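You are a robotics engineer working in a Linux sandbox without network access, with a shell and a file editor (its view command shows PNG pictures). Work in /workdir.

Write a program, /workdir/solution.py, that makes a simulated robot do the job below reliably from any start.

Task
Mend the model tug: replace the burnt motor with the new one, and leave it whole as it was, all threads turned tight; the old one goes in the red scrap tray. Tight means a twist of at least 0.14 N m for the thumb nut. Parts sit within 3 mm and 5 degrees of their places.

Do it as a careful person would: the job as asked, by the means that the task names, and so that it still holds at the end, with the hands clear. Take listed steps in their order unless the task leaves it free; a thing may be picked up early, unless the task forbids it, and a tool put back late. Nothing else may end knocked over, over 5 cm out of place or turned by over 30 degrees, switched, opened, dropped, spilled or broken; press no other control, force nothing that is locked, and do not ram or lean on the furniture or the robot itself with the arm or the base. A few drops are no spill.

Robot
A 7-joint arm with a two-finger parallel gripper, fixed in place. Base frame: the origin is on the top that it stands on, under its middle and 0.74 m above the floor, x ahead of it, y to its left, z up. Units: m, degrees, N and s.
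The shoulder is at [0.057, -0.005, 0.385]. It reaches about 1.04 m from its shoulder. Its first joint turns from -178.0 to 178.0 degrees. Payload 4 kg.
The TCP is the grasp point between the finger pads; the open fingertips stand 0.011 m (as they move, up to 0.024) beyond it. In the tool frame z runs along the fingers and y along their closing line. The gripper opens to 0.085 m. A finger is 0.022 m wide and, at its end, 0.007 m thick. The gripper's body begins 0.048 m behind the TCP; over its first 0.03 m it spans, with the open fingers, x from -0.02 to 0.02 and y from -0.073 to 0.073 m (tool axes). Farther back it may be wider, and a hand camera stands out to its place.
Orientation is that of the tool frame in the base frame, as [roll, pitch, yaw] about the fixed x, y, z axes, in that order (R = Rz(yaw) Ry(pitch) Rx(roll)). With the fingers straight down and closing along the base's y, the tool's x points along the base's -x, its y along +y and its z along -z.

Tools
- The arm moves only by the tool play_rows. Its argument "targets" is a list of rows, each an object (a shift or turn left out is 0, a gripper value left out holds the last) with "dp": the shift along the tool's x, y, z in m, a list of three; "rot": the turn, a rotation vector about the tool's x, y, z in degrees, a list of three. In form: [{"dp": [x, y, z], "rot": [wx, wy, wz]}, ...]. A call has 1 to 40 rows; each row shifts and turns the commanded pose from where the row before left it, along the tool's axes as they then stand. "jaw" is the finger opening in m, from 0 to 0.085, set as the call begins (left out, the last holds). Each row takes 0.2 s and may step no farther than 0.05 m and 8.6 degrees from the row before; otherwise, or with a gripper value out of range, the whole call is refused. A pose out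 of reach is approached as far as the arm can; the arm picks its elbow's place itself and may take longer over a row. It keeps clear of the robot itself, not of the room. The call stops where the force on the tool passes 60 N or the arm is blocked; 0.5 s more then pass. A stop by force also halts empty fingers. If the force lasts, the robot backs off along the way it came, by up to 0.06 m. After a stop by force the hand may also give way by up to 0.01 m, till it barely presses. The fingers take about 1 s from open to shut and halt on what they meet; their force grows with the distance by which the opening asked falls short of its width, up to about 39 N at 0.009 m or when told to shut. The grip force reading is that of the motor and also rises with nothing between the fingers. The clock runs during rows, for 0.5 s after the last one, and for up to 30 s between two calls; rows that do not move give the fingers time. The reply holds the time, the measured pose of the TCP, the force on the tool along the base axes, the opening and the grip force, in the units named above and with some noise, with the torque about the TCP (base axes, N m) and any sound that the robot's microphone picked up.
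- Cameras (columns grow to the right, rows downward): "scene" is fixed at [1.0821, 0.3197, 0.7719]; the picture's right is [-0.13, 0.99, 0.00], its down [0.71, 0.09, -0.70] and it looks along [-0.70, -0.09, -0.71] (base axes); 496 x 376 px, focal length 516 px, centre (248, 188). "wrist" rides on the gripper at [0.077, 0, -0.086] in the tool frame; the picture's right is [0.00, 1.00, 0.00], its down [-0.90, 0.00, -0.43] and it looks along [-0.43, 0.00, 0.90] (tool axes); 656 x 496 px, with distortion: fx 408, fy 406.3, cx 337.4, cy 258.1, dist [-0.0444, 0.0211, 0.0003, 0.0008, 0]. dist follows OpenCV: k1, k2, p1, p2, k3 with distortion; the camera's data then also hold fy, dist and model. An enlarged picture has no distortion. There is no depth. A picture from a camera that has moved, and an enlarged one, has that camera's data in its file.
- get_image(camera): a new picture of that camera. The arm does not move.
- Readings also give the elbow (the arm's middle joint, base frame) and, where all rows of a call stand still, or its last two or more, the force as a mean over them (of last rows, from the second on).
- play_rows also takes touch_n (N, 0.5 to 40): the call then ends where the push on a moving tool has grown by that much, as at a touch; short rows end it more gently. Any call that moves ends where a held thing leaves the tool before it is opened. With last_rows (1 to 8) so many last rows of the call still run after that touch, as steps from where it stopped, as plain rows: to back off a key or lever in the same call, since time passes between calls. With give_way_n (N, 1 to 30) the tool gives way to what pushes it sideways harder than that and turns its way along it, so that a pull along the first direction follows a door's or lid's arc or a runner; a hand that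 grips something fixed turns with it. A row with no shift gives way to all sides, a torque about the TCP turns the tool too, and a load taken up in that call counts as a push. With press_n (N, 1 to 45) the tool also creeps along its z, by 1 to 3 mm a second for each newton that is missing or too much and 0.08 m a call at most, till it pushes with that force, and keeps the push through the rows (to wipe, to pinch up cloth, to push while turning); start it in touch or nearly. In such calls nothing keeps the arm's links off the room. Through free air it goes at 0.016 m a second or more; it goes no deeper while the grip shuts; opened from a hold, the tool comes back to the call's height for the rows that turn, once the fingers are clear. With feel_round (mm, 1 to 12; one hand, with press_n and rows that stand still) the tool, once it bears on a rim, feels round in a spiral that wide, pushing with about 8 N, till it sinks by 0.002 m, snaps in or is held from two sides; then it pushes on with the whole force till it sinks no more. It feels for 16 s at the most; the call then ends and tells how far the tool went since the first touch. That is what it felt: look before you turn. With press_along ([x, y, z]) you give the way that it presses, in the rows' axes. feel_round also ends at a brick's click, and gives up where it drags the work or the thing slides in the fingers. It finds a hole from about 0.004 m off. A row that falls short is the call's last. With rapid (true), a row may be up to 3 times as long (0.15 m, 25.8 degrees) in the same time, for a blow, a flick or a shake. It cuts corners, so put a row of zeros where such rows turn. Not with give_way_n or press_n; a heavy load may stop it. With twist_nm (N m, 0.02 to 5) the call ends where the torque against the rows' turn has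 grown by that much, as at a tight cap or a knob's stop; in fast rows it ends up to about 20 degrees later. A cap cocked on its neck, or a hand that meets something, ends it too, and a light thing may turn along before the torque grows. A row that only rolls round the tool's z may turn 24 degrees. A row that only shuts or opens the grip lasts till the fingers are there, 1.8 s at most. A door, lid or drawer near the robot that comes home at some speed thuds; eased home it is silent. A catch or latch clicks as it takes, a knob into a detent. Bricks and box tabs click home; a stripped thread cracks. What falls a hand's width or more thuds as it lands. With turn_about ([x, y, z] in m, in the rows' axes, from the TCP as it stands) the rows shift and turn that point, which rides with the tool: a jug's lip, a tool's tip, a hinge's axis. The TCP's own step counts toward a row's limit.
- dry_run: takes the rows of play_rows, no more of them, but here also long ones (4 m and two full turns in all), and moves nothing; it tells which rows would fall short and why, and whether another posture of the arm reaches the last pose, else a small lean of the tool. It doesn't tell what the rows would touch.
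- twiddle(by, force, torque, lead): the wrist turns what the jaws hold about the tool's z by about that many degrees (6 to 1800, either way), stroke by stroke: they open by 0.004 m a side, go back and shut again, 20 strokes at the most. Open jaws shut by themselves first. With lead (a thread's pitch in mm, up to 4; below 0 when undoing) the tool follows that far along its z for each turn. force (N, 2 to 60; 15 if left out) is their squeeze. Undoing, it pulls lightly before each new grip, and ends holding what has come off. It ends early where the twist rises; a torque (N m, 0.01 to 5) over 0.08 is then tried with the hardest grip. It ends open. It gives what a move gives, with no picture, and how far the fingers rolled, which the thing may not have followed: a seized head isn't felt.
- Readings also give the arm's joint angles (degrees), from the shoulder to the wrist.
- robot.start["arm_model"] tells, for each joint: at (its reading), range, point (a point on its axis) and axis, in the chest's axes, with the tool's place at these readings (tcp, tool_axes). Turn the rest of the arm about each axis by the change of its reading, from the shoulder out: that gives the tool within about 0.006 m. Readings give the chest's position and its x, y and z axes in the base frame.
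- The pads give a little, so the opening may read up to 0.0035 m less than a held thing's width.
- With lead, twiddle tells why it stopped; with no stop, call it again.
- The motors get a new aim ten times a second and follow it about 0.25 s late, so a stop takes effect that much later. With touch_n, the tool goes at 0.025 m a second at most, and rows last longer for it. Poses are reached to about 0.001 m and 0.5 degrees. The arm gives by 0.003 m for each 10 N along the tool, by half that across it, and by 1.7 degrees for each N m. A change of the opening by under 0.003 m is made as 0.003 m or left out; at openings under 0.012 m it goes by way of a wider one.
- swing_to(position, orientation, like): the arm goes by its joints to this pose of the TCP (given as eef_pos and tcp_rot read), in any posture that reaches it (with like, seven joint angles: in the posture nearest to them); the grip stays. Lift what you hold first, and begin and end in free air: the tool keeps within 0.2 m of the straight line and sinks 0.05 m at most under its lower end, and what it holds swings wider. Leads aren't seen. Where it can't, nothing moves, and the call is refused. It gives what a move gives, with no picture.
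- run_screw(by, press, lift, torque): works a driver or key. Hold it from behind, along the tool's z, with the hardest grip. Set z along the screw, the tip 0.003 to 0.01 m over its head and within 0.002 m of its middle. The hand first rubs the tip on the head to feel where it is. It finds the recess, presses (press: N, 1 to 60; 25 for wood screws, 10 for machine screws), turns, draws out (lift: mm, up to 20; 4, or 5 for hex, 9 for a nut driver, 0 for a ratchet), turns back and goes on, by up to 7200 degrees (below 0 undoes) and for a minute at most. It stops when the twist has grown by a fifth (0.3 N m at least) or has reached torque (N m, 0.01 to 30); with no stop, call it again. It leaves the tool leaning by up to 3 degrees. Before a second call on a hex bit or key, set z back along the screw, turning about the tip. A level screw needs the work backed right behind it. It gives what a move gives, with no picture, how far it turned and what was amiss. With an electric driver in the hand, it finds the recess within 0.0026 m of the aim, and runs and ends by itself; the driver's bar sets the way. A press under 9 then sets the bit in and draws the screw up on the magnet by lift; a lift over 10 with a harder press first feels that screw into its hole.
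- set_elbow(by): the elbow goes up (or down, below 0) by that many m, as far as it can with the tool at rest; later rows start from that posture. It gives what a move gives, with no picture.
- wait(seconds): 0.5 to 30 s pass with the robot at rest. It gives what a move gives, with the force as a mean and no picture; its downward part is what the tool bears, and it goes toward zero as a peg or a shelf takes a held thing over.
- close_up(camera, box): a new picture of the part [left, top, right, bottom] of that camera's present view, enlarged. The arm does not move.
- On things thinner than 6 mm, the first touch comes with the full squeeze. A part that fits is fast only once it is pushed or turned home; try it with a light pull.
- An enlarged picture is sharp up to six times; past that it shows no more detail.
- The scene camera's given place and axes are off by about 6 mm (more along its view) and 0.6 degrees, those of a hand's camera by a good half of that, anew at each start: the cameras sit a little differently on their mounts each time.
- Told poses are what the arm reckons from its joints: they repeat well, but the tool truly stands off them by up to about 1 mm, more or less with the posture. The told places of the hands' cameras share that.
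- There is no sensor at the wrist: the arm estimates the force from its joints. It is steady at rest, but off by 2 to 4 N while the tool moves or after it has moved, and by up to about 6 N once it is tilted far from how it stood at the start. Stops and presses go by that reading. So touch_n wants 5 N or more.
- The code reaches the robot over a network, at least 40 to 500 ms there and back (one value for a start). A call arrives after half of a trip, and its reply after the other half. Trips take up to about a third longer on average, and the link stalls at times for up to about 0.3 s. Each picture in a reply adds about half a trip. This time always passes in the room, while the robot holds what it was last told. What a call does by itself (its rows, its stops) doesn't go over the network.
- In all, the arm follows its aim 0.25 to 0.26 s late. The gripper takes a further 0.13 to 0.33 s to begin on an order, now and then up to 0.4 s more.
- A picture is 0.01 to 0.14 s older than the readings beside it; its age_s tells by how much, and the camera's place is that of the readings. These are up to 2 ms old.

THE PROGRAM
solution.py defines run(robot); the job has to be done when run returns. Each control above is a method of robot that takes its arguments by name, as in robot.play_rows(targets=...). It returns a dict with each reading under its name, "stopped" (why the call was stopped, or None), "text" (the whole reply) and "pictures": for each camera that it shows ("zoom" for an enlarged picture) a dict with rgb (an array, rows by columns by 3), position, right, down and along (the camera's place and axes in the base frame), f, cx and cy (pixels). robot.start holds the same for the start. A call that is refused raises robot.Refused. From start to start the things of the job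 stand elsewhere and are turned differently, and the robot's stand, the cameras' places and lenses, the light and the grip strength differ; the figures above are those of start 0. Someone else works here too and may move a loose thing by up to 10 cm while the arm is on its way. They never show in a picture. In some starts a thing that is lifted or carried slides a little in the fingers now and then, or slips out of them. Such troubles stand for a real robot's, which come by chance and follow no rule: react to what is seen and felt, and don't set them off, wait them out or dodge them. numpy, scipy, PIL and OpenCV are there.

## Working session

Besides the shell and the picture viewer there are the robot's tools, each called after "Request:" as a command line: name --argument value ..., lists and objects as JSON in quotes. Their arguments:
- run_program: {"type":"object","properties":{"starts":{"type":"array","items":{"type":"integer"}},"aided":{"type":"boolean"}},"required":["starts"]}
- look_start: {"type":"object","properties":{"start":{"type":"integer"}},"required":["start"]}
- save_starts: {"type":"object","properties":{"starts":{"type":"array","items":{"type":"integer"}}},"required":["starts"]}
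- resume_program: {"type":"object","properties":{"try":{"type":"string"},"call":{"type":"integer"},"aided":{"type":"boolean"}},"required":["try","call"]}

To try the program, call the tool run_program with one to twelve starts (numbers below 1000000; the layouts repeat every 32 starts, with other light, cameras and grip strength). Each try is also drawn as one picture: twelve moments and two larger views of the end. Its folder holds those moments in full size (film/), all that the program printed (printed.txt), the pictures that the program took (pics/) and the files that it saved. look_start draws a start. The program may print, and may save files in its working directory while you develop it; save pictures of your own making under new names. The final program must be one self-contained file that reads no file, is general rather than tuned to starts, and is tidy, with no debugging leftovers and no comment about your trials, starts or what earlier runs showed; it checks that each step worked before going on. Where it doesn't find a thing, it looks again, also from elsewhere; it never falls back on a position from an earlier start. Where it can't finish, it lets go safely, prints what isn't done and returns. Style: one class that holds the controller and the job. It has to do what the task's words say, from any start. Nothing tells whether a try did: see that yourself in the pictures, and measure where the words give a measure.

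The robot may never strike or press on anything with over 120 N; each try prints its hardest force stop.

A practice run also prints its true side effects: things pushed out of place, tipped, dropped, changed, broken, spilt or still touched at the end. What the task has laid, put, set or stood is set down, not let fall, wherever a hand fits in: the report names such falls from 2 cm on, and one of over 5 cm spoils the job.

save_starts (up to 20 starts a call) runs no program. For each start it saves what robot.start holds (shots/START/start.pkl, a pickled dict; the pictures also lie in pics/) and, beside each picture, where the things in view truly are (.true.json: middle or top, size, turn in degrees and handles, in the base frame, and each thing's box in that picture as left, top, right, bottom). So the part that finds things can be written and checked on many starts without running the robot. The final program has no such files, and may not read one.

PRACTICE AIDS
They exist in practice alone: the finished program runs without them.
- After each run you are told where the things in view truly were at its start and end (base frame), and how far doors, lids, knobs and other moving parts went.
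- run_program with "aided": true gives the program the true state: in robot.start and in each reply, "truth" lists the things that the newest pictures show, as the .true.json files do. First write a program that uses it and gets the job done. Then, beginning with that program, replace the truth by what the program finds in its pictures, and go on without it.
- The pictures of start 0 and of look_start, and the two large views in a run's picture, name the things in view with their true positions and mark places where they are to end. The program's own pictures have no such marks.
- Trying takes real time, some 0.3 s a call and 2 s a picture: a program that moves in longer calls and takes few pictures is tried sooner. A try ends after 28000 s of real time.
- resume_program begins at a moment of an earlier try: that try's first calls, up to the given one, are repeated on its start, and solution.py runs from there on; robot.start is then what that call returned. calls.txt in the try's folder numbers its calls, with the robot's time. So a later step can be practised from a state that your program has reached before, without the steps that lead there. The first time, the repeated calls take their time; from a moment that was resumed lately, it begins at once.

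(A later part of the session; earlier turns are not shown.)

```bash
cd /workdir && cat src/e_planning.py src/d_things.py
```

```text
# ---------------------------------------------------------------- planning

SHOULDER = np.array([0.06, 0.0, 0.385])
WRIST_BEHIND_TCP = 0.3095
HAND_CAMERA = np.array([0.077, 0.0, -0.086])
ROBOT_STAND = shape([prism(circle(115, corners=16), 0, 63), box(-115, 124, -130, 225, 62, 105),
                     prism(circle(70, 60, 0, 8), 105, 450), prism(circle(45, -45, 165, 8), 105, 700)], 12)
# The repair board that the tug stands on, the table, and the room to leave to the leaflet behind the board.
BOARD = shape([box(-380, 380, -210, 150, 0, 10)], 50)
SURROUNDINGS = shape([box(-900, 900, -900, 900, -50, 0),
                      prism([(160, 0), (420, 0), (420, 275), (352, 275)], -300, 360, at=ALONG_X)], 30)
CELL = 0.01
CELLS = np.array([[(x * CELL, y * CELL, MAT_TOP) for x in range(-36, 37)] for y in range(-24, 25)])
SEARCH_GRID = np.array([(x * CELL, y * CELL, 0.02) for x in range(-45, 46, 5) for y in range(-25, 16, 5)])
TILTS = (0, 8, 16, 24, 32, 39, 45, 51, 58, 64)


def twist(tools):
    """Heading of tools that point more or less down."""
    return np.degrees(np.arctan2(tools[..., 1, 0] + tools[..., 0, 1], tools[..., 0, 0] - tools[..., 1, 1]))


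def wrist(tools):
    return tools[..., :3, 3] - WRIST_BEHIND_TCP * tools[..., :3, 2] - SHOULDER


def last_joint(tools):
    """About the angle at which the arm's last joint stands for these tool poses."""
    return wrap(twist(tools) - bearing(wrist(tools)))


def strain(tools, steepest):
    """Cost of tool poses, in degrees of tilt; infinite where the arm can't get there."""
    tilt = np.degrees(np.arccos(np.clip(-tools[..., 2, 2], -1, 1)))
    reach, roll = np.linalg.norm(wrist(tools), axis=-1), abs(last_joint(tools))
    cost = (tilt + 0.1 * roll + np.maximum(roll - 150, 0)
            + 500 * (np.maximum(0.28 - reach, 0) + np.maximum(reach - 0.69, 0)))
    return np.where((tilt <= steepest) & (reach > 0.255) & (reach < 0.72), cost, np.inf)


def lowest_tip(tools, width):
    """Height of the lowest corner of the fingertips."""
    return (tools[..., 2, 3] + tip_reach(width) * tools[..., 2, 2] - 0.011 * abs(tools[..., 2, 0])
            - (width / 2 + 0.0073) * abs(tools[..., 2, 1]))


def between(start, target, joint, count):
    """Poses on the way round the arm's foot to a target; the last joint, now at joint, stays in its range."""
    joint = joint + wrap(last_joint(start) - joint)
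    turn = last_joint(target) - joint + wrap(bearing(wrist(target)) - bearing(wrist(start)))
    rest = Rotation.from_matrix((inverse(turned(start, turn)) @ target)[:3, :3]).as_rotvec()
    a, b = start[:3, 3] - SHOULDER, target[:3, 3] - SHOULDER
    swing = wrap(bearing(b) - bearing(a))
    way = []
    for share in np.arange(1, count + 1) / count:
        at = turned(start, turn * share) @ nudge(np.r_[0, 0, 0, rest * share])
        at[:3, 3] = SHOULDER + ((1 - share) * carry(pose(yaw=swing * share), a)
                                + share * carry(pose(yaw=swing * (share - 1)), b))
        way.append(at)
    return way


def rows_along(start, path, step, turn):
    """Rows that lead through some poses, in steps of at most so many metres and degrees."""
    rows = []
    for target in path:
        change = inverse(start) @ target
        shift, spin = change[:3, 3], Rotation.from_matrix(change[:3, :3]).as_rotvec()
        count = int(max(np.linalg.norm(shift) / step, np.degrees(np.linalg.norm(spin)) / turn)) + 1
        rows += [{"dp": Rotation.from_rotvec(-spin * k / count).apply(shift / count).tolist(),
                  "rot": np.degrees(spin / count).tolist()} for k in range(count)]
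        start = target
    return rows


def height_range(name, at):
    heights = carry(at, PARTS[name].form.outer)[:, 2]
    return heights.min(), heights.max()


def grips_for(name, at):
    """All ways to pinch a thing where it lies, each with the tool's pose in the thing's frame."""
    thing, floor, grips = PARTS[name], height_range(name, at)[0], []
    signs = (1,) if thing.twins is ROUND else (1, -1)
    for (axis, width, centre, bites, cost), twin, sign in product(thing.pinches, thing.twins, signs):
        across, middle = sign * (at @ twin)[:3, axis], carry(at @ twin, np.multiply(centre, MM))
        if abs(across[2]) > 0.75:
            continue
        down = unit(across * across[2] - UP)
        for bite, tilt, aside in product(bites, np.union1d(TILTS, np.negative(TILTS)), (0, 5)):
            ahead = Rotation.from_rotvec(across * np.radians(tilt)).apply(down)
            side = np.cross(across, ahead)
            tool = np.eye(4)
            tool[:3] = np.c_[side, across, ahead, middle + ahead * (bite * MM - tip_reach(width * MM))
                             + side * aside * MM * np.sign(side[2])]
            spared = max(0.0, floor + 1.3 * MM - lowest_tip(tool, width * MM))
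            left = bite + spared * ahead[2] / MM
            if left > -1 and (not aside or abs(tilt) > 30):
                grips.append(SimpleNamespace(at=inverse(at) @ raised(tool, spared), width=width * MM,
                                             cost=cost + 3 * (bites[0] - left) + aside))
    return grips


def mat_in_view(view, points):
    """Tells which points are seen to be bare mat."""
    pixels = project(view, points)
    inside = in_frame(view, pixels, 4)
    u, v = np.round(pixels[inside]).astype(int).T
    inside[inside] = tint_likeness(view, view.rgb[v, u])[0] > 0.5
    return inside


def footprint(name, at, origin, size):
    """Mask of the board's cells that a thing covers; origin is the cell of the board's origin."""
    mask = np.zeros(size, np.uint8)
    cells = carry(at, PARTS[name].form.outer)[:, :2] / CELL + origin
    return cv2.fillConvexPoly(mask, cv2.convexHull(np.round(cells).astype(np.int32)), 1)


def free_spots(name, at, world, board, bare):
    """Places on the bare mat for a thing, the right way up if may be, clear of all else: (cost, pose)."""
    def want_of_room(blocked, wanted):
        room = CELL * cv2.distanceTransform((blocked == 0).astype(np.uint8), cv2.DIST_L2, 5)
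        return np.where(blocked, 1e6, 1000 * np.maximum(wanted - room, 0))

    crowding = want_of_room(~bare, 0.025) + sum(
        want_of_room(footprint(other, inverse(board) @ place, -CELLS[0, 0, :2] / CELL, bare.shape),
                     0.05 if other == "hull" else 0.065) for other, place in world.items())
    points = carry(board, CELLS)
    trouble = (100 * np.linalg.norm(points[..., :2] - at[:2, 3], axis=-1)
               + 500 * np.maximum(abs(np.linalg.norm((points - SHOULDER)[..., :2], axis=-1) - 0.48) - 0.15, 0))
    spots = []
    for way in ways_to_lie(name):
        costs = trouble + cv2.dilate(crowding, footprint(name, way, (9, 9), (19, 19)))
        for _ in range(2):
            cost, _, cell, _ = cv2.minMaxLoc(costs)
            cv2.circle(costs, cell, 8, 1e6, -1)
            if cost < 1e6:
                place = resting(PARTS[name].form, board @ shifted(way, CELLS[cell[1], cell[0]]), MAT_TOP)
                askance = abs(wrap(bearing(place[:3, 0]) - bearing(place[:3, 3] - SHOULDER)))
                spots.append((cost + 3 * tipped(name, way) + 0.12 * askance * (PARTS[name].twins is not ROUND), place))
    return spots


# ---------------------------------------------------------------- finding things

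ON_LEVEL = (5, 5, 0, 0, 0, 8)
ASKEW = (5, 5, 4, 8, 8, 8)
BETWEEN_PADS = (5, 1, 5, 1, 8, 1)
WIDE = (3, 2, 1.5, 1, 0.7, 0.4)
LEVELS = (MAT_TOP, 0.0, TRAY_FLOOR, DECK_TOP, 0.075, 0.095, 0.103, 0.109)


def blockers(world, name):
    return [(PARTS[other].form, at, 0.5 * MM) for other, at in world.items() if other != name]


@cache
def ways_to_lie(name):
    thing, ways = PARTS[name], []
    for rest, yaw in product(thing.rests, range(0, 360, 15)):
        way = pose(yaw=yaw) @ rest
        if all(abs(way @ twin - other).max() > 0.05 for other in ways for twin in thing.twins):
            ways.append(way)
    return ways


def tipped(name, at):
    """Angle by which a thing is off standing the right way up."""
    return min(lean(at @ twin) for twin in PARTS[name].twins)


def mismatch(name, at, place):
    """Distance and angle between a thing and a place, whichever twin of it suits best."""
    if PARTS[name].twins is ROUND:
        return distance(at, place), lean(inverse(place) @ at)
    return distance(at, place), min(turn_between(at @ twin, place) for twin in PARTS[name].twins)


def laid_flat(name, at):
    """The nearest pose in which a thing lies on one of its faces, and the angle to it."""
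    thing = PARTS[name]
    ups = [at[:3, :3] @ twin[:3, :3] @ rest[2, :3] for rest in thing.rests for twin in thing.twins]
    up = max(ups, key=lambda axis: axis[2])
    angle = np.arccos(min(1.0, up[2]))
    flat = nudge(np.r_[0, 0, 0, unit(np.cross(up, UP)) * angle]) @ at
    flat[:3, 3] = at[:3, 3]
    return flat, np.degrees(angle)


def borne(world, name, point, level, radius):
    """Tells whether there is something to stand on at this level, within a radius of a point."""
    shapes = [(form, at) for form, at, _ in blockers(world, name)]
    if level <= MAT_TOP:
        return all(clearance(np.array([[*point[:2], level + 4 * MM]]), *placed)[0] > 0 for placed in shapes)
    below = np.c_[np.r_[[point[:2]], circle(radius, *point[:2], 8)], np.full(9, level - MM)]
    return any(clearance(below, *placed).min() < 0.3 * MM for placed in shapes)


def refit(views, name, at, world, slack, sizes=(2, 1.2, 0.7, 0.4), axes=np.eye(4)):
    """Fits a thing from a guess at its pose, seeking edges within sizes (mm): (likeness, pose)."""
    form, others = PARTS[name].form, blockers(world, name)
    scale = MM * views[0].focal[0] / distance(views[0].at, at)
    fitted = fit(views, form, at, others, slack, [max(2, round(size * scale)) for size in sizes], axes)
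    if PARTS[name].twins is ROUND:
        spin = inverse(fitted) @ at
        fitted = fitted @ pose(yaw=np.degrees(np.arctan2(spin[1, 0] - spin[0, 1], spin[0, 0] + spin[1, 1])))
    marks = np.array([likeness(view, form, fitted, others) for view in views])
    return marks[:, 0] @ marks[:, 1] / max(marks[:, 1].sum(), 0.2), fitted


def in_sight(view, name, world):
    """What share of a thing a view should show."""
    return likeness(view, PARTS[name].form, world[name], blockers(world, name))[1]


def settle(views, name, at, world):
    """Fits a thing askew, and flat on each level that may bear it; the best: (likeness, pose)."""
    form = PARTS[name].form
    score, free = refit(views, name, at, world, ASKEW, WIDE)
    propped = any(gap(form, free, other, other_at, 4 * MM) < 4 * MM for other, other_at, _ in blockers(world, name))
    found = [(score - (0.07 if propped else 0.2), free)]
    flat, angle = laid_flat(name, free)
    ray = flat[:3, 3] - views[0].at[:3, 3]
    for level in LEVELS:
        drop = resting(form, flat, level)[2, 3] - flat[2, 3]
        if angle < 15 and abs(drop) < 8 * MM and borne(world, name, flat[:3, 3], level, 0.3 * max(form.high)):
            score, placed = refit(views, name, shifted(flat, ray * drop / ray[2]), world, ON_LEVEL)
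            found.append((score - 0.03 * (level == 0), placed))
    return best(found)


def track(view, name, at, world):
    """Fits a thing that should be about where it was: (likeness, pose)."""
    thing, others = PARTS[name], blockers(world, name)
    slid = best(sweep(view, thing.form, turned(at, yaw), others, 0.015)
                for yaw in ((0,) if thing.twins is ROUND else range(-12, 13, 3)))[1]
    found = [refit([view], name, start, world, ON_LEVEL, WIDE) for start in (at, slid)]
    if thing.pinches:
        score, other = settle([view], name, best(found)[1], world)
        found.append((score - 0.02, other))
    return best(found)


def track_held(view, name, at, world):
    """Fits a thing between the pads, where it may have slid: (likeness, pose)."""
    stayed = refit([view], name, at, world, (0, 0.3, 0, 0, 0, 0.3), axes=view.tool)
    starts = [shifted(at, view.tool[:3, :3] @ (x * MM, 0, z * MM))
              for x, z in ((0, 0), (2.5, 2), (5, 5), (-2.5, -2), (-5, -4), (0, 8))]
    score, slid = best(refit([view], name, start, world, BETWEEN_PADS, WIDE, view.tool) for start in starts)
    return best([stayed, (score - 0.03, slid)])


def buried(name, at, shapes):
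    """Tells whether a thing at a pose would reach into any of some placed shapes."""
    points = carry(at, PARTS[name].form.outer)
    return any(clearance(points, form, place).min() < -3 * MM for form, place, *_ in shapes)


def seek(views, name, world, area):
    """Looks for a thing lying any way on any level, mostly on a placed shape: all (likeness, pose)."""
    view, thing, others = views[0], PARTS[name], blockers(world, name)
    span = np.sort(thing.form.high - thing.form.low)
    size = span[1] * view.focal[0] / view.at[2, 3]
    clear = ~cover(view, view.screens)
    likely = cover(view, [(*area, 0)]) & ~cover(view, others)
    pixels = [pixel for cue in thing.cues for allowed in (clear & likely, clear & ~likely)
              for pixel in patches(view, cue, size, 3, allowed.astype(np.float32))]
    guesses = []
    for pixel, level in product(pixels, (MAT_TOP, DECK_TOP, 0.1) if thing.pinches else (MAT_TOP,)):
        if borne(world, name, on_level(view, pixel, level + span[0] / 2), level, span[1] / 2):
            for way in ways_to_lie(name):
                lying = resting(thing.form, way, level)
                start = shifted(lying, on_level(view, pixel, level + span[0] / 2) * (1, 1, 0))
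                worth, at = sweep(view, thing.form, start, others, 0.5 * span[2] + 0.006, max(2.0, size / 20))
                guesses.append((worth - 0.02 * (tipped(name, at) > 45), at))
    found, tried = [], []
    for worth, at in ranked(guesses):
        near = [other for other in tried if distance(at, other) < 0.03]
        alike = [other for other in near if distance(at, other) < 0.008 and turn_between(at, other) < 20]
        if len(tried) < 14 and len(near) < 4 and not alike and worth > 0.4 and not buried(name, at, others):
            tried.append(at)
            at = refit([view], name, at, world, ON_LEVEL, (4, 3, 2))[1]
            score, at = settle(views, name, at, world) if thing.pinches else track(view, name, at, world)
            share = np.mean([likeness(each, thing.form, at, others)[1] for each in views])
            if not buried(name, at, others):
                found.append((score * min(1.0, share / 0.5) - 0.04 * (tipped(name, at) > 45), at))
    return found
```

```bash
cd /workdir && cat src/a_geometry.py src/b_models.py
```

```text
"""Replaces the burnt motor of the model tug and closes the tug again.

Every thing is modelled as a few convex prisms.  The same models serve to find
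and measure things in the pictures and to plan grips that touch nothing else.
Poses are 4 x 4 matrices in metres; the shapes are written down in millimetres.
"""
from functools import cache
from itertools import product
from types import SimpleNamespace

import cv2
import numpy as np
from numpy.linalg import inv as inverse
from scipy.optimize import least_squares
from scipy.spatial.transform import Rotation

MM = 0.001
UP = np.array([0.0, 0.0, 1.0])

# For each tint: log(red / green) and log(blue / green) against the mat's, their tolerance, the range of
# log brightness against the mat's, and the way in RGB in which it stands out from what is around it.
TINTS = {
    "mat": (0.0, 0.0, 0.10, -1.2, 0.8, (0, 0, 0)),
    "white": (0.29, 0.07, 0.11, -0.75, 3.0, (1, 1, 2)),
    "steel": (0.29, 0.07, 0.14, -5.0, 3.0, (0, 0, 0)),
    "dark": (0.35, 0.06, 0.16, -5.0, -0.35, (-1, -1, -1)),
    "wood": (0.47, -0.13, 0.13, -1.2, 0.8, (0, 0, 0)),
    "brown": (0.62, -0.03, 0.16, -1.8, 0.4, (0, 0, 0)),
    "brass": (0.46, -0.54, 0.19, -1.3, 3.0, (1, 0, -1)),
    "knurl": (0.40, -0.54, 0.35, -2.5, 3.0, (0, 0, 0)),
    "blue": (-0.10, 0.45, 0.17, -1.5, 1.0, (-1, 0, 1)),
    "red": (0.90, 0.09, 0.22, -1.8, 0.6, (1, -1, 0)),
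}


# ---------------------------------------------------------------- poses

def pose(x=0.0, y=0.0, z=0.0, roll=0.0, pitch=0.0, yaw=0.0):
    result = np.eye(4)
    result[:3, :3] = Rotation.from_euler("xyz", [roll, pitch, yaw], degrees=True).as_matrix()
    result[:3, 3] = x, y, z
    return result


def nudge(step):
    """Pose from a shift (m) and a rotation vector (rad)."""
    result = np.eye(4)
    result[:3, :3] = cv2.Rodrigues(np.array(step[3:], float))[0]
    result[:3, 3] = step[:3]
    return result


def carry(at, points):
    return points @ at[:3, :3].T + at[:3, 3]


def shifted(at, shift):
    result = at.copy()
    result[:3, 3] += shift
    return result


def raised(at, height):
    return shifted(at, UP * height)


def at_height(at, height):
    return raised(at, height - at[2, 3])


def turned(at, angle):
    """The pose turned on the spot about the vertical."""
    return shifted(pose(yaw=angle) @ shifted(at, -at[:3, 3]), at[:3, 3])


def lean(at):
    """Angle of a pose's z axis from straight up."""
    return np.degrees(np.arccos(np.clip(at[2, 2], -1, 1)))


def bearing(points):
    return np.degrees(np.arctan2(points[..., 1], points[..., 0]))


def distance(a, b):
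    return np.linalg.norm(a[:3, 3] - b[:3, 3])


def turn_between(a, b):
    return np.degrees(Rotation.from_matrix(a[:3, :3].T @ b[:3, :3]).magnitude())


def wrap(angle):
    return (angle + 180.0) % 360.0 - 180.0


def unit(vectors):
    return vectors / (np.linalg.norm(vectors, axis=-1, keepdims=True) + 1e-12)


def ranked(guesses):
    """Some (likeness, pose) pairs, the best first."""
    return sorted(guesses, key=lambda guess: -guess[0])


def best(guesses):
    return (ranked(guesses) or [(0.0, None)])[0]


# ---------------------------------------------------------------- solids

def prism(outline, low, high, tint=None, sides=None, at=np.eye(4), seen=True):
    """Convex outline (counter-clockwise, mm) drawn out along z.

    tint is the colour of the two ends and sides that of the wall ("" where it
    mirrors its surroundings).  Unless seen, its edges are not looked for.
    """
    outline = np.array(outline, float) * MM
    count = len(outline)
    rings = [carry(at, np.c_[outline, np.full(count, z * MM)]) for z in (low, high)]
    up = at[:3, 2]
    walls = unit(np.cross(np.roll(rings[0], -1, 0) - rings[0], up))
    faces = [(np.array([rings[0][i - 1], rings[0][i], rings[1][i], rings[1][i - 1]]), walls[i - 1],
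              tint if sides is None else sides) for i in range(count)]
    bottom, top = (rings[0], -up, tint), (rings[1], up, tint)
    edges = []
    for i in range(count):
        edges += [(rings[0][i - 1], rings[0][i], faces[i], bottom), (rings[1][i - 1], rings[1][i], faces[i], top),
                  (rings[0][i - 1], rings[1][i - 1], faces[i], faces[i - 1])]
    return SimpleNamespace(edges=edges, faces=faces + [bottom, top], seen=seen, corners=np.vstack(rings))


def box(x0, x1, y0, y1, z0, z1, *args, **options):
    (x0, x1), (y0, y1) = sorted((x0, x1)), sorted((y0, y1))
    return prism([(x0, y0), (x1, y0), (x1, y1), (x0, y1)], z0, z1, *args, **options)


def circle(radius, x=0.0, y=0.0, corners=24):
    angles = np.arange(corners) * 2 * np.pi / corners
    return np.c_[x + radius * np.cos(angles), y + radius * np.sin(angles)]


def rod(a, b, radius, tint):
    a, b = np.array(a, float), np.array(b, float)
    at = pose(*a * MM, 0, 90, np.degrees(np.arctan2(b[1] - a[1], b[0] - a[0])))
    solid = prism(circle(radius, corners=14), 0, np.linalg.norm(b - a), tint, at=at)
    solid.edges = solid.edges[2::3]
    return solid


def spread(corners, normal, spacing):
    """Points that cover a convex face evenly."""
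    middle = corners.mean(0)
    u = unit(corners[1] - corners[0])
    axes = np.array([u, np.cross(normal, u)])
    flat = (corners - middle) @ axes.T
    lines = []
    for low, high in zip(flat.min(0), flat.max(0)):
        count = max(1, round((high - low) / spacing))
        lines.append(low + (np.arange(count) + 0.5) * (high - low) / count)
    grid = np.array(list(product(*lines)))
    inside = [cv2.pointPolygonTest(flat.astype(np.float32), tuple(p), False) >= 0 for p in grid]
    return middle + grid[inside] @ axes


def shape(solids, spacing):
    """Gathers solids into planes, points along their edges and points on their skin."""
    planes, first, rim, skin, outer = [], [], [], [], []
    for solid in solids:
        first.append(len(planes))
        planes += [np.r_[normal, -normal @ corners[0]] for corners, normal, _ in solid.faces]
        outer.append(solid.corners)
        for a, b, left, right in solid.edges:
            length = np.linalg.norm(b - a)
            count = max(1, round(length / (spacing * MM)))
            points = a + np.outer((np.arange(count) + 0.5) / count, b - a)
            outer.append(points)
            if solid.seen:
                weight = min(1.0, length / (spacing * MM))
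                keys = [TINTS[face[2]][5] if face[2] else (0, 0, 0) for face in (left, right)]
                rim += [np.r_[p, unit(b - a), left[1], right[1], weight, keys[0], keys[1]] for p in points]
        for corners, normal, tint in solid.faces:
            if tint:
                skin += [(p, normal, tint) for p in spread(corners, normal, 2 * spacing * MM)]
    rim = np.array(rim).reshape(-1, 19)
    outer = np.vstack(outer)
    return SimpleNamespace(
        planes=np.array(planes), first=np.array(first), outer=outer,
        low=outer.min(0), high=outer.max(0), corners=[solid.corners for solid in solids],
        rim=rim[:, :3], along=rim[:, 3:6], left=rim[:, 6:9], right=rim[:, 9:12], weight=rim[:, 12],
        left_key=rim[:, 13:16], right_key=rim[:, 16:19],
        sharp=(rim[:, 6:9] * rim[:, 9:12]).sum(1) < 0.85,
        skin=np.array([s[0] for s in skin]).reshape(-1, 3),
        outward=np.array([s[1] for s in skin]).reshape(-1, 3),
        tints=np.array([list(TINTS).index(s[2]) for s in skin], int))


def clearance(points, form, at):
    """Rough distance of each point from a shape; below zero inside it."""
    heights = carry(inverse(at), points) @ form.planes[:, :3].T + form.planes[:, 3]
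    return np.maximum.reduceat(heights, form.first, 1).min(1)


def hidden(points, eye, form, at, swell):
    """Tells for each point whether a shape, swollen by so much, hides it from the eye."""
    back = inverse(at)
    near = carry(back, points) @ form.planes[:, :3].T + form.planes[:, 3] - swell
    far = form.planes[:, :3] @ carry(back, eye) + form.planes[:, 3] - swell
    cross = near / np.where(near == far, 1e-12, near - far)
    enter = np.where(near > 0, np.where(far < 0, cross, 2.0), 0.0)
    leave = np.where((near <= 0) & (far > 0), cross, 1.0)
    return (np.maximum.reduceat(enter, form.first, 1)
            < np.minimum.reduceat(leave, form.first, 1)).any(1)


def gap(form, at, other, other_at, limit):
    """Rough distance between two shapes, where it is less than limit."""
    for a, a_at, b, b_at in ((form, at, other, other_at), (other, other_at, form, at)):
        points = carry(inverse(b_at) @ a_at, a.outer)
        near = points[((points > b.low - limit) & (points < b.high + limit)).all(1)]
        if len(near):
            limit = min(limit, clearance(near, b, np.eye(4)).min())
            if limit <= 0:
                break
    return limit


def resting(form, at, level):
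    """The pose moved up or down till the shape's lowest point is at a level."""
    return raised(at, level - carry(at, form.outer)[:, 2].min())


# ---------------------------------------------------------------- the things

MAT_TOP, DECK_TOP, TRAY_FLOOR = 0.010, 0.072, 0.014
STUDS = {"fore nut": (40, 13), "aft nut": (-40, -13)}
SIGNS = list(product((1, -1), repeat=2))
ALONG_X = pose(roll=90, yaw=90)


def hull_solids():
    """The hull on its stand; the origin is on the table under the motor, x points to the bow."""
    port = [(-145, 12), (-135, 32), (-110, 46), (-60, 53), (30, 53), (80, 43), (120, 24), (145, 3)]
    deck = [(x, -y) for x, y in port] + port[::-1]
    plain = {"seen": False}
    return ([prism(deck, 45, 71.9, "wood", "", **plain), prism(np.multiply(deck, 0.8), 20, 45, **plain),
             box(-88, 88, -42, 42, 10, 22, **plain), box(-59.4, 59.4, -25, 25, 72, 75, "white", ""),
             box(20.4, 23.4, -8, 8, 75, 87.5, **plain), box(-34, -21, -7, 7, 75, 79, **plain)]
            + [rod((*a, 72.1), (*b, 72.1), 1.9, "dark") for a, b in zip(deck, deck[1:] + deck[:1])]
            + [box(52 * s, 60 * s, 18 * t, 25.5 * t, 75, 82, **plain) for s, t in SIGNS]
            + [box(13 * s, 19 * s, 12.5 * t, 16.4 * t, 75, 86.5, **plain) for s, t in SIGNS]
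            + [prism(circle(3, x, y, 8), 75, 114, **plain) for x, y in STUDS.values()]
            + [prism(circle(3, x, y, 8), 72, 85, **plain) for x, y in ((113, 0), (-112, 16), (-112, -16))])


def deckhouse_solids(at=np.eye(4)):
    return [box(-63.4, 63.4, -28.9, 28.9, -25.5, 25, "white", at=at),
            prism(circle(9, -30, 0, 16), 25, 34.5, at=at), box(20, 48, -14, 14, 25, 32, at=at, seen=False)]


def wheelhouse_solids(at=np.eye(4)):
    return [box(-22.8, 22.8, -21.8, 21.8, 14.5, 17.2, "white", "", at=at),
            box(-19.5, 19.5, -19.5, 19.5, -17.5, 14.5, "brown", at=at),
            prism(circle(2.5, 8, 0, 8), 17.2, 22.5, at=at, seen=False)]


def funnel_solids(at=np.eye(4)):
    return [prism(circle(13.4), -20, 12.2, "", "brass", at=at), prism(circle(13.7), 12.2, 20, "", "dark", at=at),
            prism(circle(11.3), 0, 20.1, at=at)]


def motor_solids(cap, can, flats):
    section = np.delete(np.clip(circle(11.85), (-12, -9.8), (12, 9.8)), [5, 6, 7, 17, 18, 19], 0)
    return [prism(section, -20, 12.1, can, at=ALONG_X), prism(section, 12.1, 20, cap, at=ALONG_X),
            prism(circle(4.1, corners=14), -31, -24, "brass", at=ALONG_X),
            box(-19.9, 12, -6.1, 6.1, -9.9, 9.9, flats, "", seen=flats != can)]


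def tray_solids():
    corner = circle(8, 50.3, 35.5, 12)[:4]
    rim = list(np.r_[corner, corner[::-1] * (-1, 1), -corner, corner[::-1] * (1, -1)])
    return ([box(-55, 55, -40, 40, 10, 14, "red", seen=False)]
            + [box(55 * s, 58.5 * s, -38, 38, 14, 30, "red", seen=False) for s in (1, -1)]
            + [box(-53, 53, 40 * s, 43.5 * s, 14, 30, "red", seen=False) for s in (1, -1)]
            + [rod((*a, 29.6), (*b, 29.6), 2, "red") for a, b in zip(rim, rim[1:] + rim[:1])])


def tip_reach(opening):
    """How far the fingertips stand beyond the TCP; they swing forward as they shut."""
    return np.sqrt(0.0575 ** 2 - (opening / 2 - 0.0057) ** 2) - 0.033


@cache
def hand_shapes(opening_mm):
    """The fingers alone and the whole hand with its camera, in the tool frame."""
    w, tip = opening_mm / 2, tip_reach(opening_mm * MM) / MM
    fingers = []
    for at in (ALONG_X, pose(yaw=180) @ ALONG_X):
        fingers += [box(w, w + 7.3, tip - 38, tip, -11, 11, at=at),
                    prism([(w + 2, tip - 45), (w + 17, tip - 45), (w + 16, tip - 26), (w + 13, tip - 18),
                           (w + 2, tip - 18)], -8, 8, at=at),
                    prism([(w, tip - 58), (w + 31, tip - 58), (w + 31, tip - 47), (w + 15, tip - 38),
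                           (w, tip - 38)], -14, 14, at=at),
                    prism([(6, -95), (52, -95), (w + 33, tip - 56), (w + 27, tip - 48), (w, tip - 50)],
                          -20, 20, at=at)]
    body = [box(-20, 20, -30, 30, -70, -48), box(-38, 38, -43, 43, -160, -70), box(60, 102, -22, 22, -122, -78),
            box(-55, 86, -45, 45, -165, -120), box(-56, -30, -30, 30, -127, -88),
            prism(circle(48, corners=8), -360, -165)]
    return shape(fingers, 8), shape(fingers + body, 8)


def part(solids, spacing, cues, twins=(np.eye(4),), rests=((0, 0),), pinches=()):
    """A thing with the tints to seek it by, the turns that leave it alike and the ways it can lie.

    A pinch is the closing line (axis of the thing), the width there, the point between
    the pads, how far the fingertips may reach past that point (all mm) and its cost.
    """
    return SimpleNamespace(form=shape(solids, spacing), cues=cues.split(), pinches=pinches, twins=twins,
                           rests=[pose(0, 0, 0, *rest) for rest in rests])


def motor(cap, can, flats):
    return part(motor_solids(cap, can, flats), 2, cap + " brass", [pose(), pose(roll=180)],
                [(0, 0), (90, 0), (0, 90)],
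                [(1, 24, (0, 0, 0), (5, 2), 0), (0, 51, (-5.5, 0, 0), (5, 1), 20), (2, 20, (0, 0, 0), (5, 2), 30),
                 (1, 24, (13, 0, 0), (4,), 35), (1, 24, (-13, 0, 0), (4,), 35)])


ROUND = [pose(yaw=yaw) for yaw in range(0, 360, 15)]
EITHER_END = [pose(), pose(yaw=180)]
ANY_FACE = [(0, 0), (180, 0), (90, 0), (-90, 0), (0, 90), (0, -90)]
NUT = part([prism(circle(11), -2.7, 7, "brass", "knurl"), prism(circle(6.75, corners=20), -7, -2.6, "brass", "knurl"),
            prism(circle(3.85, corners=16), -7.1, 7.1)], 2, "brass", ROUND, [(0, 0), (180, 0), (90, 0)],
           [(1, 21, (0, 0, 2), (6, 3), 0), (2, 14, (0, 0, 0), (5,), 60)])
PARTS = {
    "hull": part(hull_solids(), 5, "wood"),
    "tray": part(tray_solids(), 4, "red", EITHER_END),
    "deckhouse": part(deckhouse_solids(), 4, "white", rests=ANY_FACE, pinches=[
        (1, 58, (0, 0, 13), (9,), 0), (1, 58, (42, 0, 0), (9,), 30), (1, 58, (-42, 0, 0), (9,), 30),
        (2, 51, (0, 15, 0), (9,), 30), (2, 51, (0, -15, 0), (9,), 30),
        (2, 51, (-52, 0, 0), (6,), 40), (2, 51, (56, 0, 0), (6,), 40)]),
    "wheelhouse": part(wheelhouse_solids(), 3, "brown", rests=ANY_FACE, pinches=[
        (1, 44, (0, 0, 10), (8,), 0), (0, 46, (0, 0, 10), (8,), 0), (2, 40, (0, 0, 2.5), (8,), 30)]),
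    "funnel": part(funnel_solids(), 3, "brass", ROUND, [(0, 0), (180, 0), (90, 0)], [
        (1, 27, (0, 0, 4), (8, 4), 0), (1, 27, (0, 0, -6), (8, 4), 10)]),
    "clamp": part([box(-50, 50, -22, 22, -3.95, 3.95, "blue"),
                   *[prism(circle(3.6, x, y, 16), -4.05, 4.05) for x, y in STUDS.values()]], 3, "blue",
                  EITHER_END, [(0, 0), (180, 0), (90, 0), (0, 90)], [
        (1, 44, (0, 0, 0), (2.5,), 0), (1, 44, (25, 0, 0), (2.5,), 25), (1, 44, (-25, 0, 0), (2.5,), 25),
        (2, 8, (0, 0, 0), (5,), 30)]),
    "fore nut": NUT,
    "aft nut": NUT,
    "burnt motor": motor("dark", "dark", "dark"),
    "new motor": motor("white", "", "steel"),
}

# Where each part belongs, on what.
SEATS = {
    "deckhouse": ("hull", pose(z=0.0975)),
    "wheelhouse": ("deckhouse", pose(x=0.034, z=0.043)),
    "funnel": ("deckhouse", pose(x=-0.030, z=0.0455)),
    "clamp": ("hull", pose(z=0.099)),
    "burnt motor": ("hull", pose(z=0.085)),
    "new motor": ("hull", pose(z=0.085)),
    **{nut: ("hull", pose(x * MM, y * MM, 0.110)) for nut, (x, y) in STUDS.items()},
}


def whole_tug(spacing, *more):
    house = SEATS["deckhouse"][1]
    return shape(hull_solids() + deckhouse_solids(house) + wheelhouse_solids(house @ SEATS["wheelhouse"][1])
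                 + funnel_solids(house @ SEATS["funnel"][1]) + list(more), spacing)
```

```bash
cd /workdir && cat src/c_vision.py dev/debug.py dev/sc_drop.py
```

```text
# ---------------------------------------------------------------- pictures

def mat_colour(rgb):
    """Log colour of the green mat, by which all tints are judged."""
    logs = np.log(np.maximum(rgb[::4, ::4].reshape(-1, 3), 0) + 6)
    green = logs[(logs[:, 1] - logs[:, 0] > 0.18) & (logs[:, 1] > logs[:, 2]) & (logs[:, 1] > 3.8)]
    return np.median(green, 0) if len(green) > 0.03 * len(logs) else np.array([4.37, 4.67, 4.52])


def tint_likeness(view, colours):
    """How like each tint some colours are, from 0 to 1."""
    red, green, blue = np.moveaxis(np.log(colours + 6) - view.mat.astype(np.float32), -1, 0)
    return np.array([np.exp(-((red - green - r) ** 2 + (blue - green - b) ** 2) / (2 * wide ** 2))
                     * np.clip(0.5 + np.minimum(green - low, high - green) / 0.4, 0, 1)
                     for r, b, wide, low, high, _ in TINTS.values()])


def develop(picture, tool):
    """Turns a picture into a view: free of distortion, with the pose of its camera."""
    focal = np.array([picture["f"], picture.get("fy", picture["f"])])
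    centre = np.array([picture["cx"], picture["cy"]]) - 0.5
    rgb = picture["rgb"].astype(np.float32)
    if "dist" in picture:
        matrix = np.array([[focal[0], 0, centre[0]], [0, focal[1], centre[1]], [0, 0, 1]])
        maps = cv2.initUndistortRectifyMap(matrix, np.array(picture["dist"], float), None, matrix,
                                           rgb.shape[1::-1], cv2.CV_32FC1)
        rgb = cv2.remap(rgb, *maps, cv2.INTER_CUBIC, borderMode=cv2.BORDER_REPLICATE)
    told = np.eye(4)
    told[:3, :3] = Rotation.from_matrix(
        np.array([picture["right"], picture["down"], picture["along"]]).T).as_matrix()
    told[:3, 3] = picture["position"]
    return SimpleNamespace(rgb=cv2.GaussianBlur(np.clip(rgb, 0, 255), (0, 0), 0.7), focal=focal,
                           centre=centre, told=told, at=told, tool=tool, screens=[], mat=mat_colour(rgb), maps=None)


def project(view, points):
    local = carry(inverse(view.at), points)
    return local[..., :2] / np.maximum(local[..., 2:], 1e-3) * view.focal + view.centre


def in_frame(view, pixels, border):
    size = np.array(view.rgb.shape[1::-1])
    return ((pixels >= border) & (pixels < size - border)).all(-1)


def unblocked(view, points, shapes, border=4):
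    """Tells which points are in the picture with none of some placed, swollen shapes in front of them."""
    free = in_frame(view, project(view, points), border)
    for placed in shapes + view.screens:
        if free.any():
            free[free] = ~hidden(points[free], view.at[:3, 3], *placed)
    return free


def facing_edges(view, form, at):
    """Indices of the rim points of a shape that lie on an outline or a crease."""
    rays = unit(carry(inverse(at), view.at[:3, 3]) - form.rim)
    left, right = (rays * form.left).sum(1), (rays * form.right).sum(1)
    creased = form.sharp & (np.minimum(left, right) > 0.15)
    return np.flatnonzero(((left * right < 0) | creased) & (abs((rays * form.along).sum(1)) < 0.95))


def seen_edges(view, form, at, others):
    index = facing_edges(view, form, at)
    return index[unblocked(view, carry(at, form.rim[index]), [(form, at, -0.05 * MM)] + others)]


def expected_edges(view, form, at, index):
    """Pixels of some rim points, the normals there and the change of colour along these."""
    points = carry(at, form.rim[index])
    pixels = project(view, points)
    normals = unit(project(view, points + MM * form.along[index] @ at[:3, :3].T) - pixels)[:, ::-1] * [1, -1]
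    rays = carry(inverse(at), view.at[:3, 3]) - form.rim[index]
    left, right = form.left[index], form.right[index]
    sees_left, sees_right = ((rays * face).sum(1, keepdims=True) > 0 for face in (left, right))
    both = sees_left & sees_right
    inward = np.where(both, left - right, -left - right) @ at[:3, :3].T
    key = form.left_key[index] * sees_left + form.right_key[index] * sees_right * np.where(both, -1, 1)
    side = ((project(view, points + MM * inward) - pixels) * normals).sum(1, keepdims=True)
    return pixels, normals, unit(key) * np.sign(side)


def match_edges(view, pixels, normals, keys, reach):
    """Looks across each expected edge for the real one: its offset in pixels and its strength."""
    steps = np.arange(-reach - 2, reach + 3)
    lines = pixels[:, None] + steps[:, None] * normals[:, None]
    sideways = normals[:, None, ::-1] * [1, -1]
    colours = sum(cv2.remap(view.rgb, (lines + k * sideways).astype(np.float32), None,
                            cv2.INTER_LINEAR, borderMode=cv2.BORDER_REPLICATE) for k in (-1.5, 0, 1.5)) / 3
    change = (colours[:, 2:] - colours[:, :-2]) / 2
    slope = np.linalg.norm(change, axis=2)
    before, here, after = slope[:, :-2], slope[:, 1:-1], slope[:, 2:]
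    agrees = np.clip(1 + 4 * (unit(change[:, 1:-1]) * keys[:, None]).sum(2), 0.05, 1)
    strength = here ** 2 / (here ** 2 + 16) * agrees * (here >= np.maximum(before, after))
    worth = strength * here / (here + 6) * np.exp(-0.5 * (steps[2:-2] / reach) ** 2)
    chosen = np.arange(len(pixels)), worth.argmax(1)
    before, here, after = before[chosen], here[chosen], after[chosen]
    fine = 0.5 * (before - after) / np.minimum(before - 2 * here + after, -1e-6)
    return steps[2:-2][chosen[1]] + np.clip(fine, -0.5, 0.5), strength[chosen]


def edge_equations(view, form, at, index, reach):
    """Misfit of a shape's edges (px), its weights, the points and the misfit's gradients there."""
    points = carry(at, form.rim[index])
    pixels, normals, keys = expected_edges(view, form, at, index)
    offset, strength = match_edges(view, pixels, normals, keys, reach)
    local = carry(inverse(view.at), points)
    across = normals * view.focal / local[:, 2:]
    gradient = np.c_[across, -(across * local[:, :2]).sum(1) / local[:, 2]] @ view.at[:3, :3].T
    weight = form.weight[index] * strength / (1 + (offset / (0.5 * reach)) ** 2) ** 2
    return offset, weight, points, gradient


def levers(points, gradient, frame):
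    """How the misfits change with small shifts and turns along a frame's axes."""
    return np.c_[gradient @ frame[:3, :3], np.cross(points - frame[:3, 3], gradient) @ frame[:3, :3]]


def fit(views, form, at, others, slack, reaches, axes=np.eye(4)):
    """Moves a shape till its edges lie on those in the views.

    slack tells how far it may be off along and about the axes (mm, degrees);
    reaches are the distances in pixels within which edges are sought, round by round.
    """
    firmness = 1 / (np.r_[np.multiply(slack[:3], MM), np.radians(slack[3:])] + 1e-7) ** 2
    moved = np.zeros(6)
    for reach in reaches:
        shown = [(view, seen_edges(view, form, at, others)) for view in views]
        for _ in range(3):
            frame = axes.copy()
            frame[:3, 3] = at[:3, 3]
            matrix, pull = np.diag(firmness), -firmness * moved
            for view, index in shown:
                if len(index):
                    offset, weight, points, gradient = edge_equations(view, form, at, index, reach)
                    lever = levers(points, gradient, frame)
                    matrix += (lever.T * weight) @ lever
                    pull += (lever.T * weight) @ offset
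            step = np.linalg.solve(matrix, pull)
            moved += step
            at = frame @ nudge(step) @ inverse(frame) @ at
    return at


def seen_skin(view, form, at, others):
    rays = unit(carry(inverse(at), view.at[:3, 3]) - form.skin)
    index = np.flatnonzero((rays * form.outward).sum(1) > 0.25)
    return index[unblocked(view, carry(at, form.skin[index]), [(form, at, -0.05 * MM)] + others)]


def likeness(view, form, at, others):
    """How well a shape at a pose explains a view (0 to 1), and what share of it is in sight."""
    edges = seen_edges(view, form, at, others)
    skin = seen_skin(view, form, at, others)
    if len(edges) < 12 or len(skin) < 3:
        return 0.0, 0.0
    offset, strength = match_edges(view, *expected_edges(view, form, at, edges), 3)
    grain = max(1.0, 0.3 * MM * view.focal[0] / distance(view.at, at))
    outline = np.average(strength * np.exp(-0.5 * (offset / grain) ** 2), weights=form.weight[edges])
    u, v = np.round(project(view, carry(at, form.skin[skin]))).astype(int).T
    tints = form.tints[skin]
    marks = tint_likeness(view, view.rgb[v, u])[tints, np.arange(len(skin))]
    kinds, counts = np.unique(tints, return_counts=True)
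    colour = np.exp(np.average([np.log(marks[tints == kind].mean() + 0.02) for kind in kinds],
                               weights=np.minimum(counts, 8)))
    share = form.weight[edges].sum() / form.weight[facing_edges(view, form, at)].sum()
    return outline ** 0.65 * colour ** 0.35, share


def search_maps(view):
    """Blurred maps of the tints and of edges in eight directions."""
    if view.maps is None:
        dx, dy = (cv2.Sobel(view.rgb, cv2.CV_32F, *order) / 8 for order in ((1, 0), (0, 1)))
        xx, xy, yy = (dx * dx).sum(2), (dx * dy).sum(2), (dy * dy).sum(2)
        angle, strength = np.arctan2(2 * xy, xx - yy), (xx + yy) / (xx + yy + 40)
        edges = [cv2.dilate(strength * np.clip(np.cos(angle - k * np.pi / 4), 0, 1) ** 2, np.ones((3, 3)))
                 for k in range(8)]
        view.maps = np.array([cv2.GaussianBlur(layer.astype(np.float32), (0, 0), 1.2)
                              for layer in [*tint_likeness(view, view.rgb), *edges]])
    return view.maps


def sweep(view, form, at, others, radius, stride=2.5):
    """Slides a shape over the level, by up to radius, to where it suits a view best: (worth, pose)."""
    edges = seen_edges(view, form, at, others)
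    skin = seen_skin(view, form, at, others)
    if len(edges) < 12 or len(skin) < 3:
        return 0.0, at
    edges, skin = edges[::1 + len(edges) // 150], skin[::1 + len(skin) // 200]
    pixels, normals, _ = expected_edges(view, form, at, edges)
    directions = np.round(np.arctan2(normals[:, 1], normals[:, 0]) / (np.pi / 8)).astype(int) % 8
    pixels = np.r_[pixels, project(view, carry(at, form.skin[skin]))]
    layers = np.r_[len(TINTS) + directions, form.tints[skin]]
    weights = np.r_[form.weight[edges] / form.weight[edges].sum(), np.full(len(skin), 0.6 / len(skin))]
    line = np.arange(-radius, radius, stride * distance(view.at, at) / view.focal[0])
    shifts = np.array([(x, y, 0) for x in line for y in line if x * x + y * y <= radius ** 2])
    slides = project(view, at[:3, 3] + shifts) - project(view, at[:3, 3])
    maps = search_maps(view)
    u, v = (np.clip(np.round(pixels[:, k] + slides[:, k, None]).astype(int), 0, maps.shape[2 - k] - 1)
            for k in (0, 1))
    worth = maps[layers, v, u] @ weights
    return worth.max(), shifted(at, shifts[worth.argmax()])


def on_level(view, pixel, height):
    ray = view.at[:3, :3] @ np.r_[(np.array(pixel) - view.centre) / view.focal, 1]
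    return view.at[:3, 3] + ray * (height - view.at[2, 3]) / min(ray[2], -0.05)


def patches(view, tint, size, count, allowed=1.0):
    """The pixels at the hearts of the clearest patches of a tint, about size pixels across."""
    layer = search_maps(view)[list(TINTS).index(tint)]
    strength = (cv2.GaussianBlur(layer * allowed, (0, 0), max(1, size / 5))
                - 0.6 * cv2.GaussianBlur(layer * allowed, (0, 0), min(size, 40)))
    found = []
    while len(found) < count and strength.max() > 0.04:
        found.append(cv2.minMaxLoc(strength)[3])
        cv2.circle(strength, found[-1], int(size) + 1, 0, -1)
    return found


def cover(view, shapes):
    """Mask of the pixels that some placed shapes take up."""
    mask = np.zeros(view.rgb.shape[:2], np.uint8)
    for form, at, _ in shapes:
        for corners in form.corners:
            pixels = np.clip(project(view, carry(at, corners)), -1e4, 1e4).astype(np.int32)
            cv2.fillConvexPoly(mask, cv2.convexHull(pixels), 1)
    return cv2.dilate(mask, np.ones((5, 5), np.uint8)) > 0


def find_tug(view, *hints):
    """The whole tug in a view from afar, where some poses hint at it or anywhere: (likeness, pose)."""
    form = whole_tug(8, box(-200, 200, -110, 110, 0, 10, "mat", seen=False))
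    size = 0.03 * view.focal[0] / view.at[2, 3]
    guesses = []
    for pixel in patches(view, "wood", size, 4) + patches(view, "brass", size / 2, 2):
        x, y, _ = on_level(view, pixel, DECK_TOP)
        guesses += [sweep(view, form, pose(x, y, yaw=yaw), [], 0.12, 5) for yaw in range(0, 360, 12)]
    found = []
    for _, at in [sweep(view, form, hint, [], 0.04) for hint in hints] + ranked(guesses)[:6]:
        at = best(sweep(view, form, turned(at, yaw), [], 0.015) for yaw in range(-8, 9, 2))[1]
        at = fit([view], form, at, [], (8, 8, 8, 0.5, 0.5, 3), (6, 5, 4, 3, 2))
        found.append((likeness(view, form, at, [])[0], pose(*at[:2, 3], yaw=bearing(at[:3, 0]))))
    return best(found)


def calibrate(views, at):
    """Finds how the hand camera sits on its mount, from views of the whole tug from several sides.

    Returns the camera's correction, the tug's pose and the misfit that is left (px).
    """
    def unpack(x):
        return nudge(x[:6] * [MM, MM, MM, 0.002, 0.002, 0.002]), at @ pose(x[6] * MM, x[7] * MM, yaw=x[8])

    def misfit(x):
        mount, placed = unpack(x)
        parts = [x[:6] * 0.5]
        for view, points, pixels, normals in sightings:
            view.at = view.told @ mount
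            parts.append(((project(view, carry(placed, points)) - pixels) * normals).sum(1))
        return np.concatenate(parts)

    form, guess = whole_tug(4), np.zeros(9)
    for heights, radius in (((-7, -2.5, 2.5, 7), 0.014), ((-2, 0, 2), 0.005)):
        sightings = []
        for view in views:
            starts = [sweep(view, form, raised(unpack(guess)[1], z * MM), [], radius)[1] for z in heights]
            fits = [fit([view], form, start, [], (5, 5, 5, 0.5, 0.5, 2), (8, 6, 4, 3, 2, 2)) for start in starts]
            seen = max(fits, key=lambda seen: likeness(view, form, seen, [])[0])
            index = seen_edges(view, form, seen, [])
            sightings.append((view, form.rim[index], *expected_edges(view, form, seen, index)[:2]))
        guess = least_squares(misfit, guess).x
    return *unpack(guess), np.sqrt(np.mean(misfit(guess) ** 2))


# ======== DEV ONLY ========
import pickle, time, traceback, warnings; warnings.filterwarnings("ignore", "Gimbal")
np.set_printoptions(precision=1, suppress=True, linewidth=200)
_F = open('detail.txt', 'w'); _LOG = []; _S = {}
def det(*a): print('%6.1f' % _S['m'].reply['t'], *a, file=_F, flush=True)
def _rel(at):
    m = _S['m']; b = np.eye(4) if m.board is None else m.board
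    if at is None: return None
    d = inverse(b) @ at
    return '(%.1f %.1f %.1f|%.1f %.1f %.1f)' % (*d[:3, 3] * 1000, *Rotation.from_matrix(d[:3, :3]).as_euler('xyz', degrees=True))
def _fmt(x):
    if isinstance(x, np.ndarray) and x.shape == (4, 4): return _rel(x)
    if isinstance(x, SimpleNamespace): return 'grip w%.0f c%.0f' % (x.width * 1000, getattr(x, 'cost', 0)) if hasattr(x, 'width') else '#%d' % x.n if hasattr(x, 'n') else '.'
    if isinstance(x, (float, np.floating)): return '%.4g' % x
    if isinstance(x, (tuple, list)): return '[' + ' '.join(str(_fmt(y)) for y in x[:4]) + ']'
    if isinstance(x, dict): return ''
    return x
_NAMES = {'tug deckhouse': ('deckhouse', (0, 0, -0.0045)), 'thumb nut': ('nut', (0, 0, 0)), 'blue motor clamp': ('clamp', (0, 0, 0)), 'new motor': ('new motor', (0.0055, 0, 0)), 'burnt motor': ('burnt motor', (0.0055, 0, 0)), 'tug hull': ('hull', (0, 0, -0.062))}
def _wrap(owner, name, extra=None):
    f = owner[name] if isinstance(owner, dict) else getattr(owner, name)
    def g(*a, **k):
        t = time.process_time(); b = a if isinstance(owner, dict) else a[1:]
        if name == 'track' and _S.get('in'): return f(*a, **k)
        _S['in'] = name == 'seek'
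        try: r = f(*a, **k); _S['in'] = False
        except BaseException as e:
            det(name, *map(_fmt, b), '!!', repr(e)[:150]); raise
        t = time.process_time() - t
        det(name, *map(_fmt, b), '->', _fmt(sorted(r, key=lambda g: -g[0])[:3] if name == 'seek' else r), extra(_S['m']) if extra else '', 'cpu%.0f' % t if t > 1.5 else ''); return r
    if isinstance(owner, dict): owner[name] = g
    else: setattr(owner, name, g)
_look = TugMender.look
def _look2(m, camera='wrist'):
    r = m.note(m.robot.get_image(camera=camera)); real = m.robot
    m.robot = SimpleNamespace(get_image=lambda camera: r)
    try: v = _look(m, camera)
    finally: m.robot = real
    p = dict(r['pictures'][camera]); p['rgb'] = cv2.imencode('.png', p['rgb'])[1]; v.n = len(_LOG)
    _LOG.append(dict(tag='%.0f' % m.reply['t'], pic=p, p=m.tool[:3, 3], R=m.tool[:3, :3], o=m.opening, truth=r.get('truth'), things=m.things(), mount=m.mount, board=m.board, held=m.held))
    return v
TugMender.look = _look2
_note = TugMender.note
def _note2(m, r):
    _S['m'] = m; _note(m, r)
    if r.get('sound'): det('SOUND', r['sound'])
    if r.get('stopped') and 'as much as was asked' not in r['stopped']: det('STOP', r['stopped'][:120])
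    if 'out of reach, approached as far as the arm can' in r: det('SHORT', r['out of reach, approached as far as the arm can'])
    return r
TugMender.note = _note2
_roll = TugMender.roll
def _roll2(m, angle, *a, **k):
    r = _roll(m, angle, *a, **k)
    if angle == 13: _S.setdefault('seq', []).append('%.1f:%.2f' % (m.opening * 1000, m.reply['moment'][2]))
    return r
TugMender.roll = _roll2
for n in ('track', 'track_held', 'seek', 'find_tug', 'calibrate'): _wrap(globals(), n)
for n in ('plan', 'pick', 'put', 'see_nut', 'unscrew', 'locate', 'bring', 'lift', 'take_up'): _wrap(TugMender, n)
_wrap(TugMender, 'lower', lambda m: str(m.reply['wrist_force']))
_wrap(TugMender, 'tighten', lambda m: ' '.join(_S.pop('seq', [])))
_wrap(TugMender, 'travel', lambda m: 'j7 %.0f pred %.0f' % (m.joint, last_joint(m.tool)))
_reach = TugMender.reaches
def _reach2(m, tools):
    r = _reach(m, tools)
    if not r: det('unreachable', _fmt(tools))
    return r
TugMender.reaches = _reach2
def run(robot):
    m = TugMender(robot)
    try: (scenario(m) if 'scenario' in globals() else m.run())
    except Exception: traceback.print_exc(limit=-4)
    finally: pickle.dump(_LOG, open('log.pkl', 'wb')); print('t', m.reply['t'], 'pics', len(_LOG))
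def scenario(m):
    """opens the jaws in mid-carry on a few legs, to test the recovery"""
    rng=np.random.default_rng(int(abs(sum(m.robot.start['joint angles']))*10)+int(m.robot.start['pictures']['scene']['rgb'].sum()%1000)+SEED)
    todo=[LEGS[i] for i in rng.permutation(len(LEGS))[:COUNT]]; print('drops',todo)
    state={}; put=m.put; move=m.move
    def put2(name,parent,place):
        seated=parent==SEATS[name][0] and distance(place,SEATS[name][1])<0.01
        leg=(name,'in' if seated else 'out')
        if leg in todo: todo.remove(leg); state['armed']=rng.uniform(0.05,0.95)
        return put(name,parent,place)
    def move2(path,step=0.035,**o):
        if 'armed' in state and m.held and len(path)>1:
            k=int(state.pop('armed')*len(path))
            if k: move(path[:k],step)
            det('DROP',m.held,_rel(m.things()[m.held])); w=m.width
            move(path[k:k+2],step,jaw=min(0.085,w+0.012)); m.robot.wait(seconds=0.5); m.set_jaw(0.0)
        return move(path,step,**o)
    m.put,m.move=put2,move2
    m.run()
SEED=0; COUNT=3
LEGS=[('fore nut','out'),('aft nut','out'),('clamp','out'),('burnt motor','out'),('new motor','in'),('clamp','in'),('fore nut','in'),('aft nut','in'),('deckhouse','out'),('deckhouse','in')]
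```

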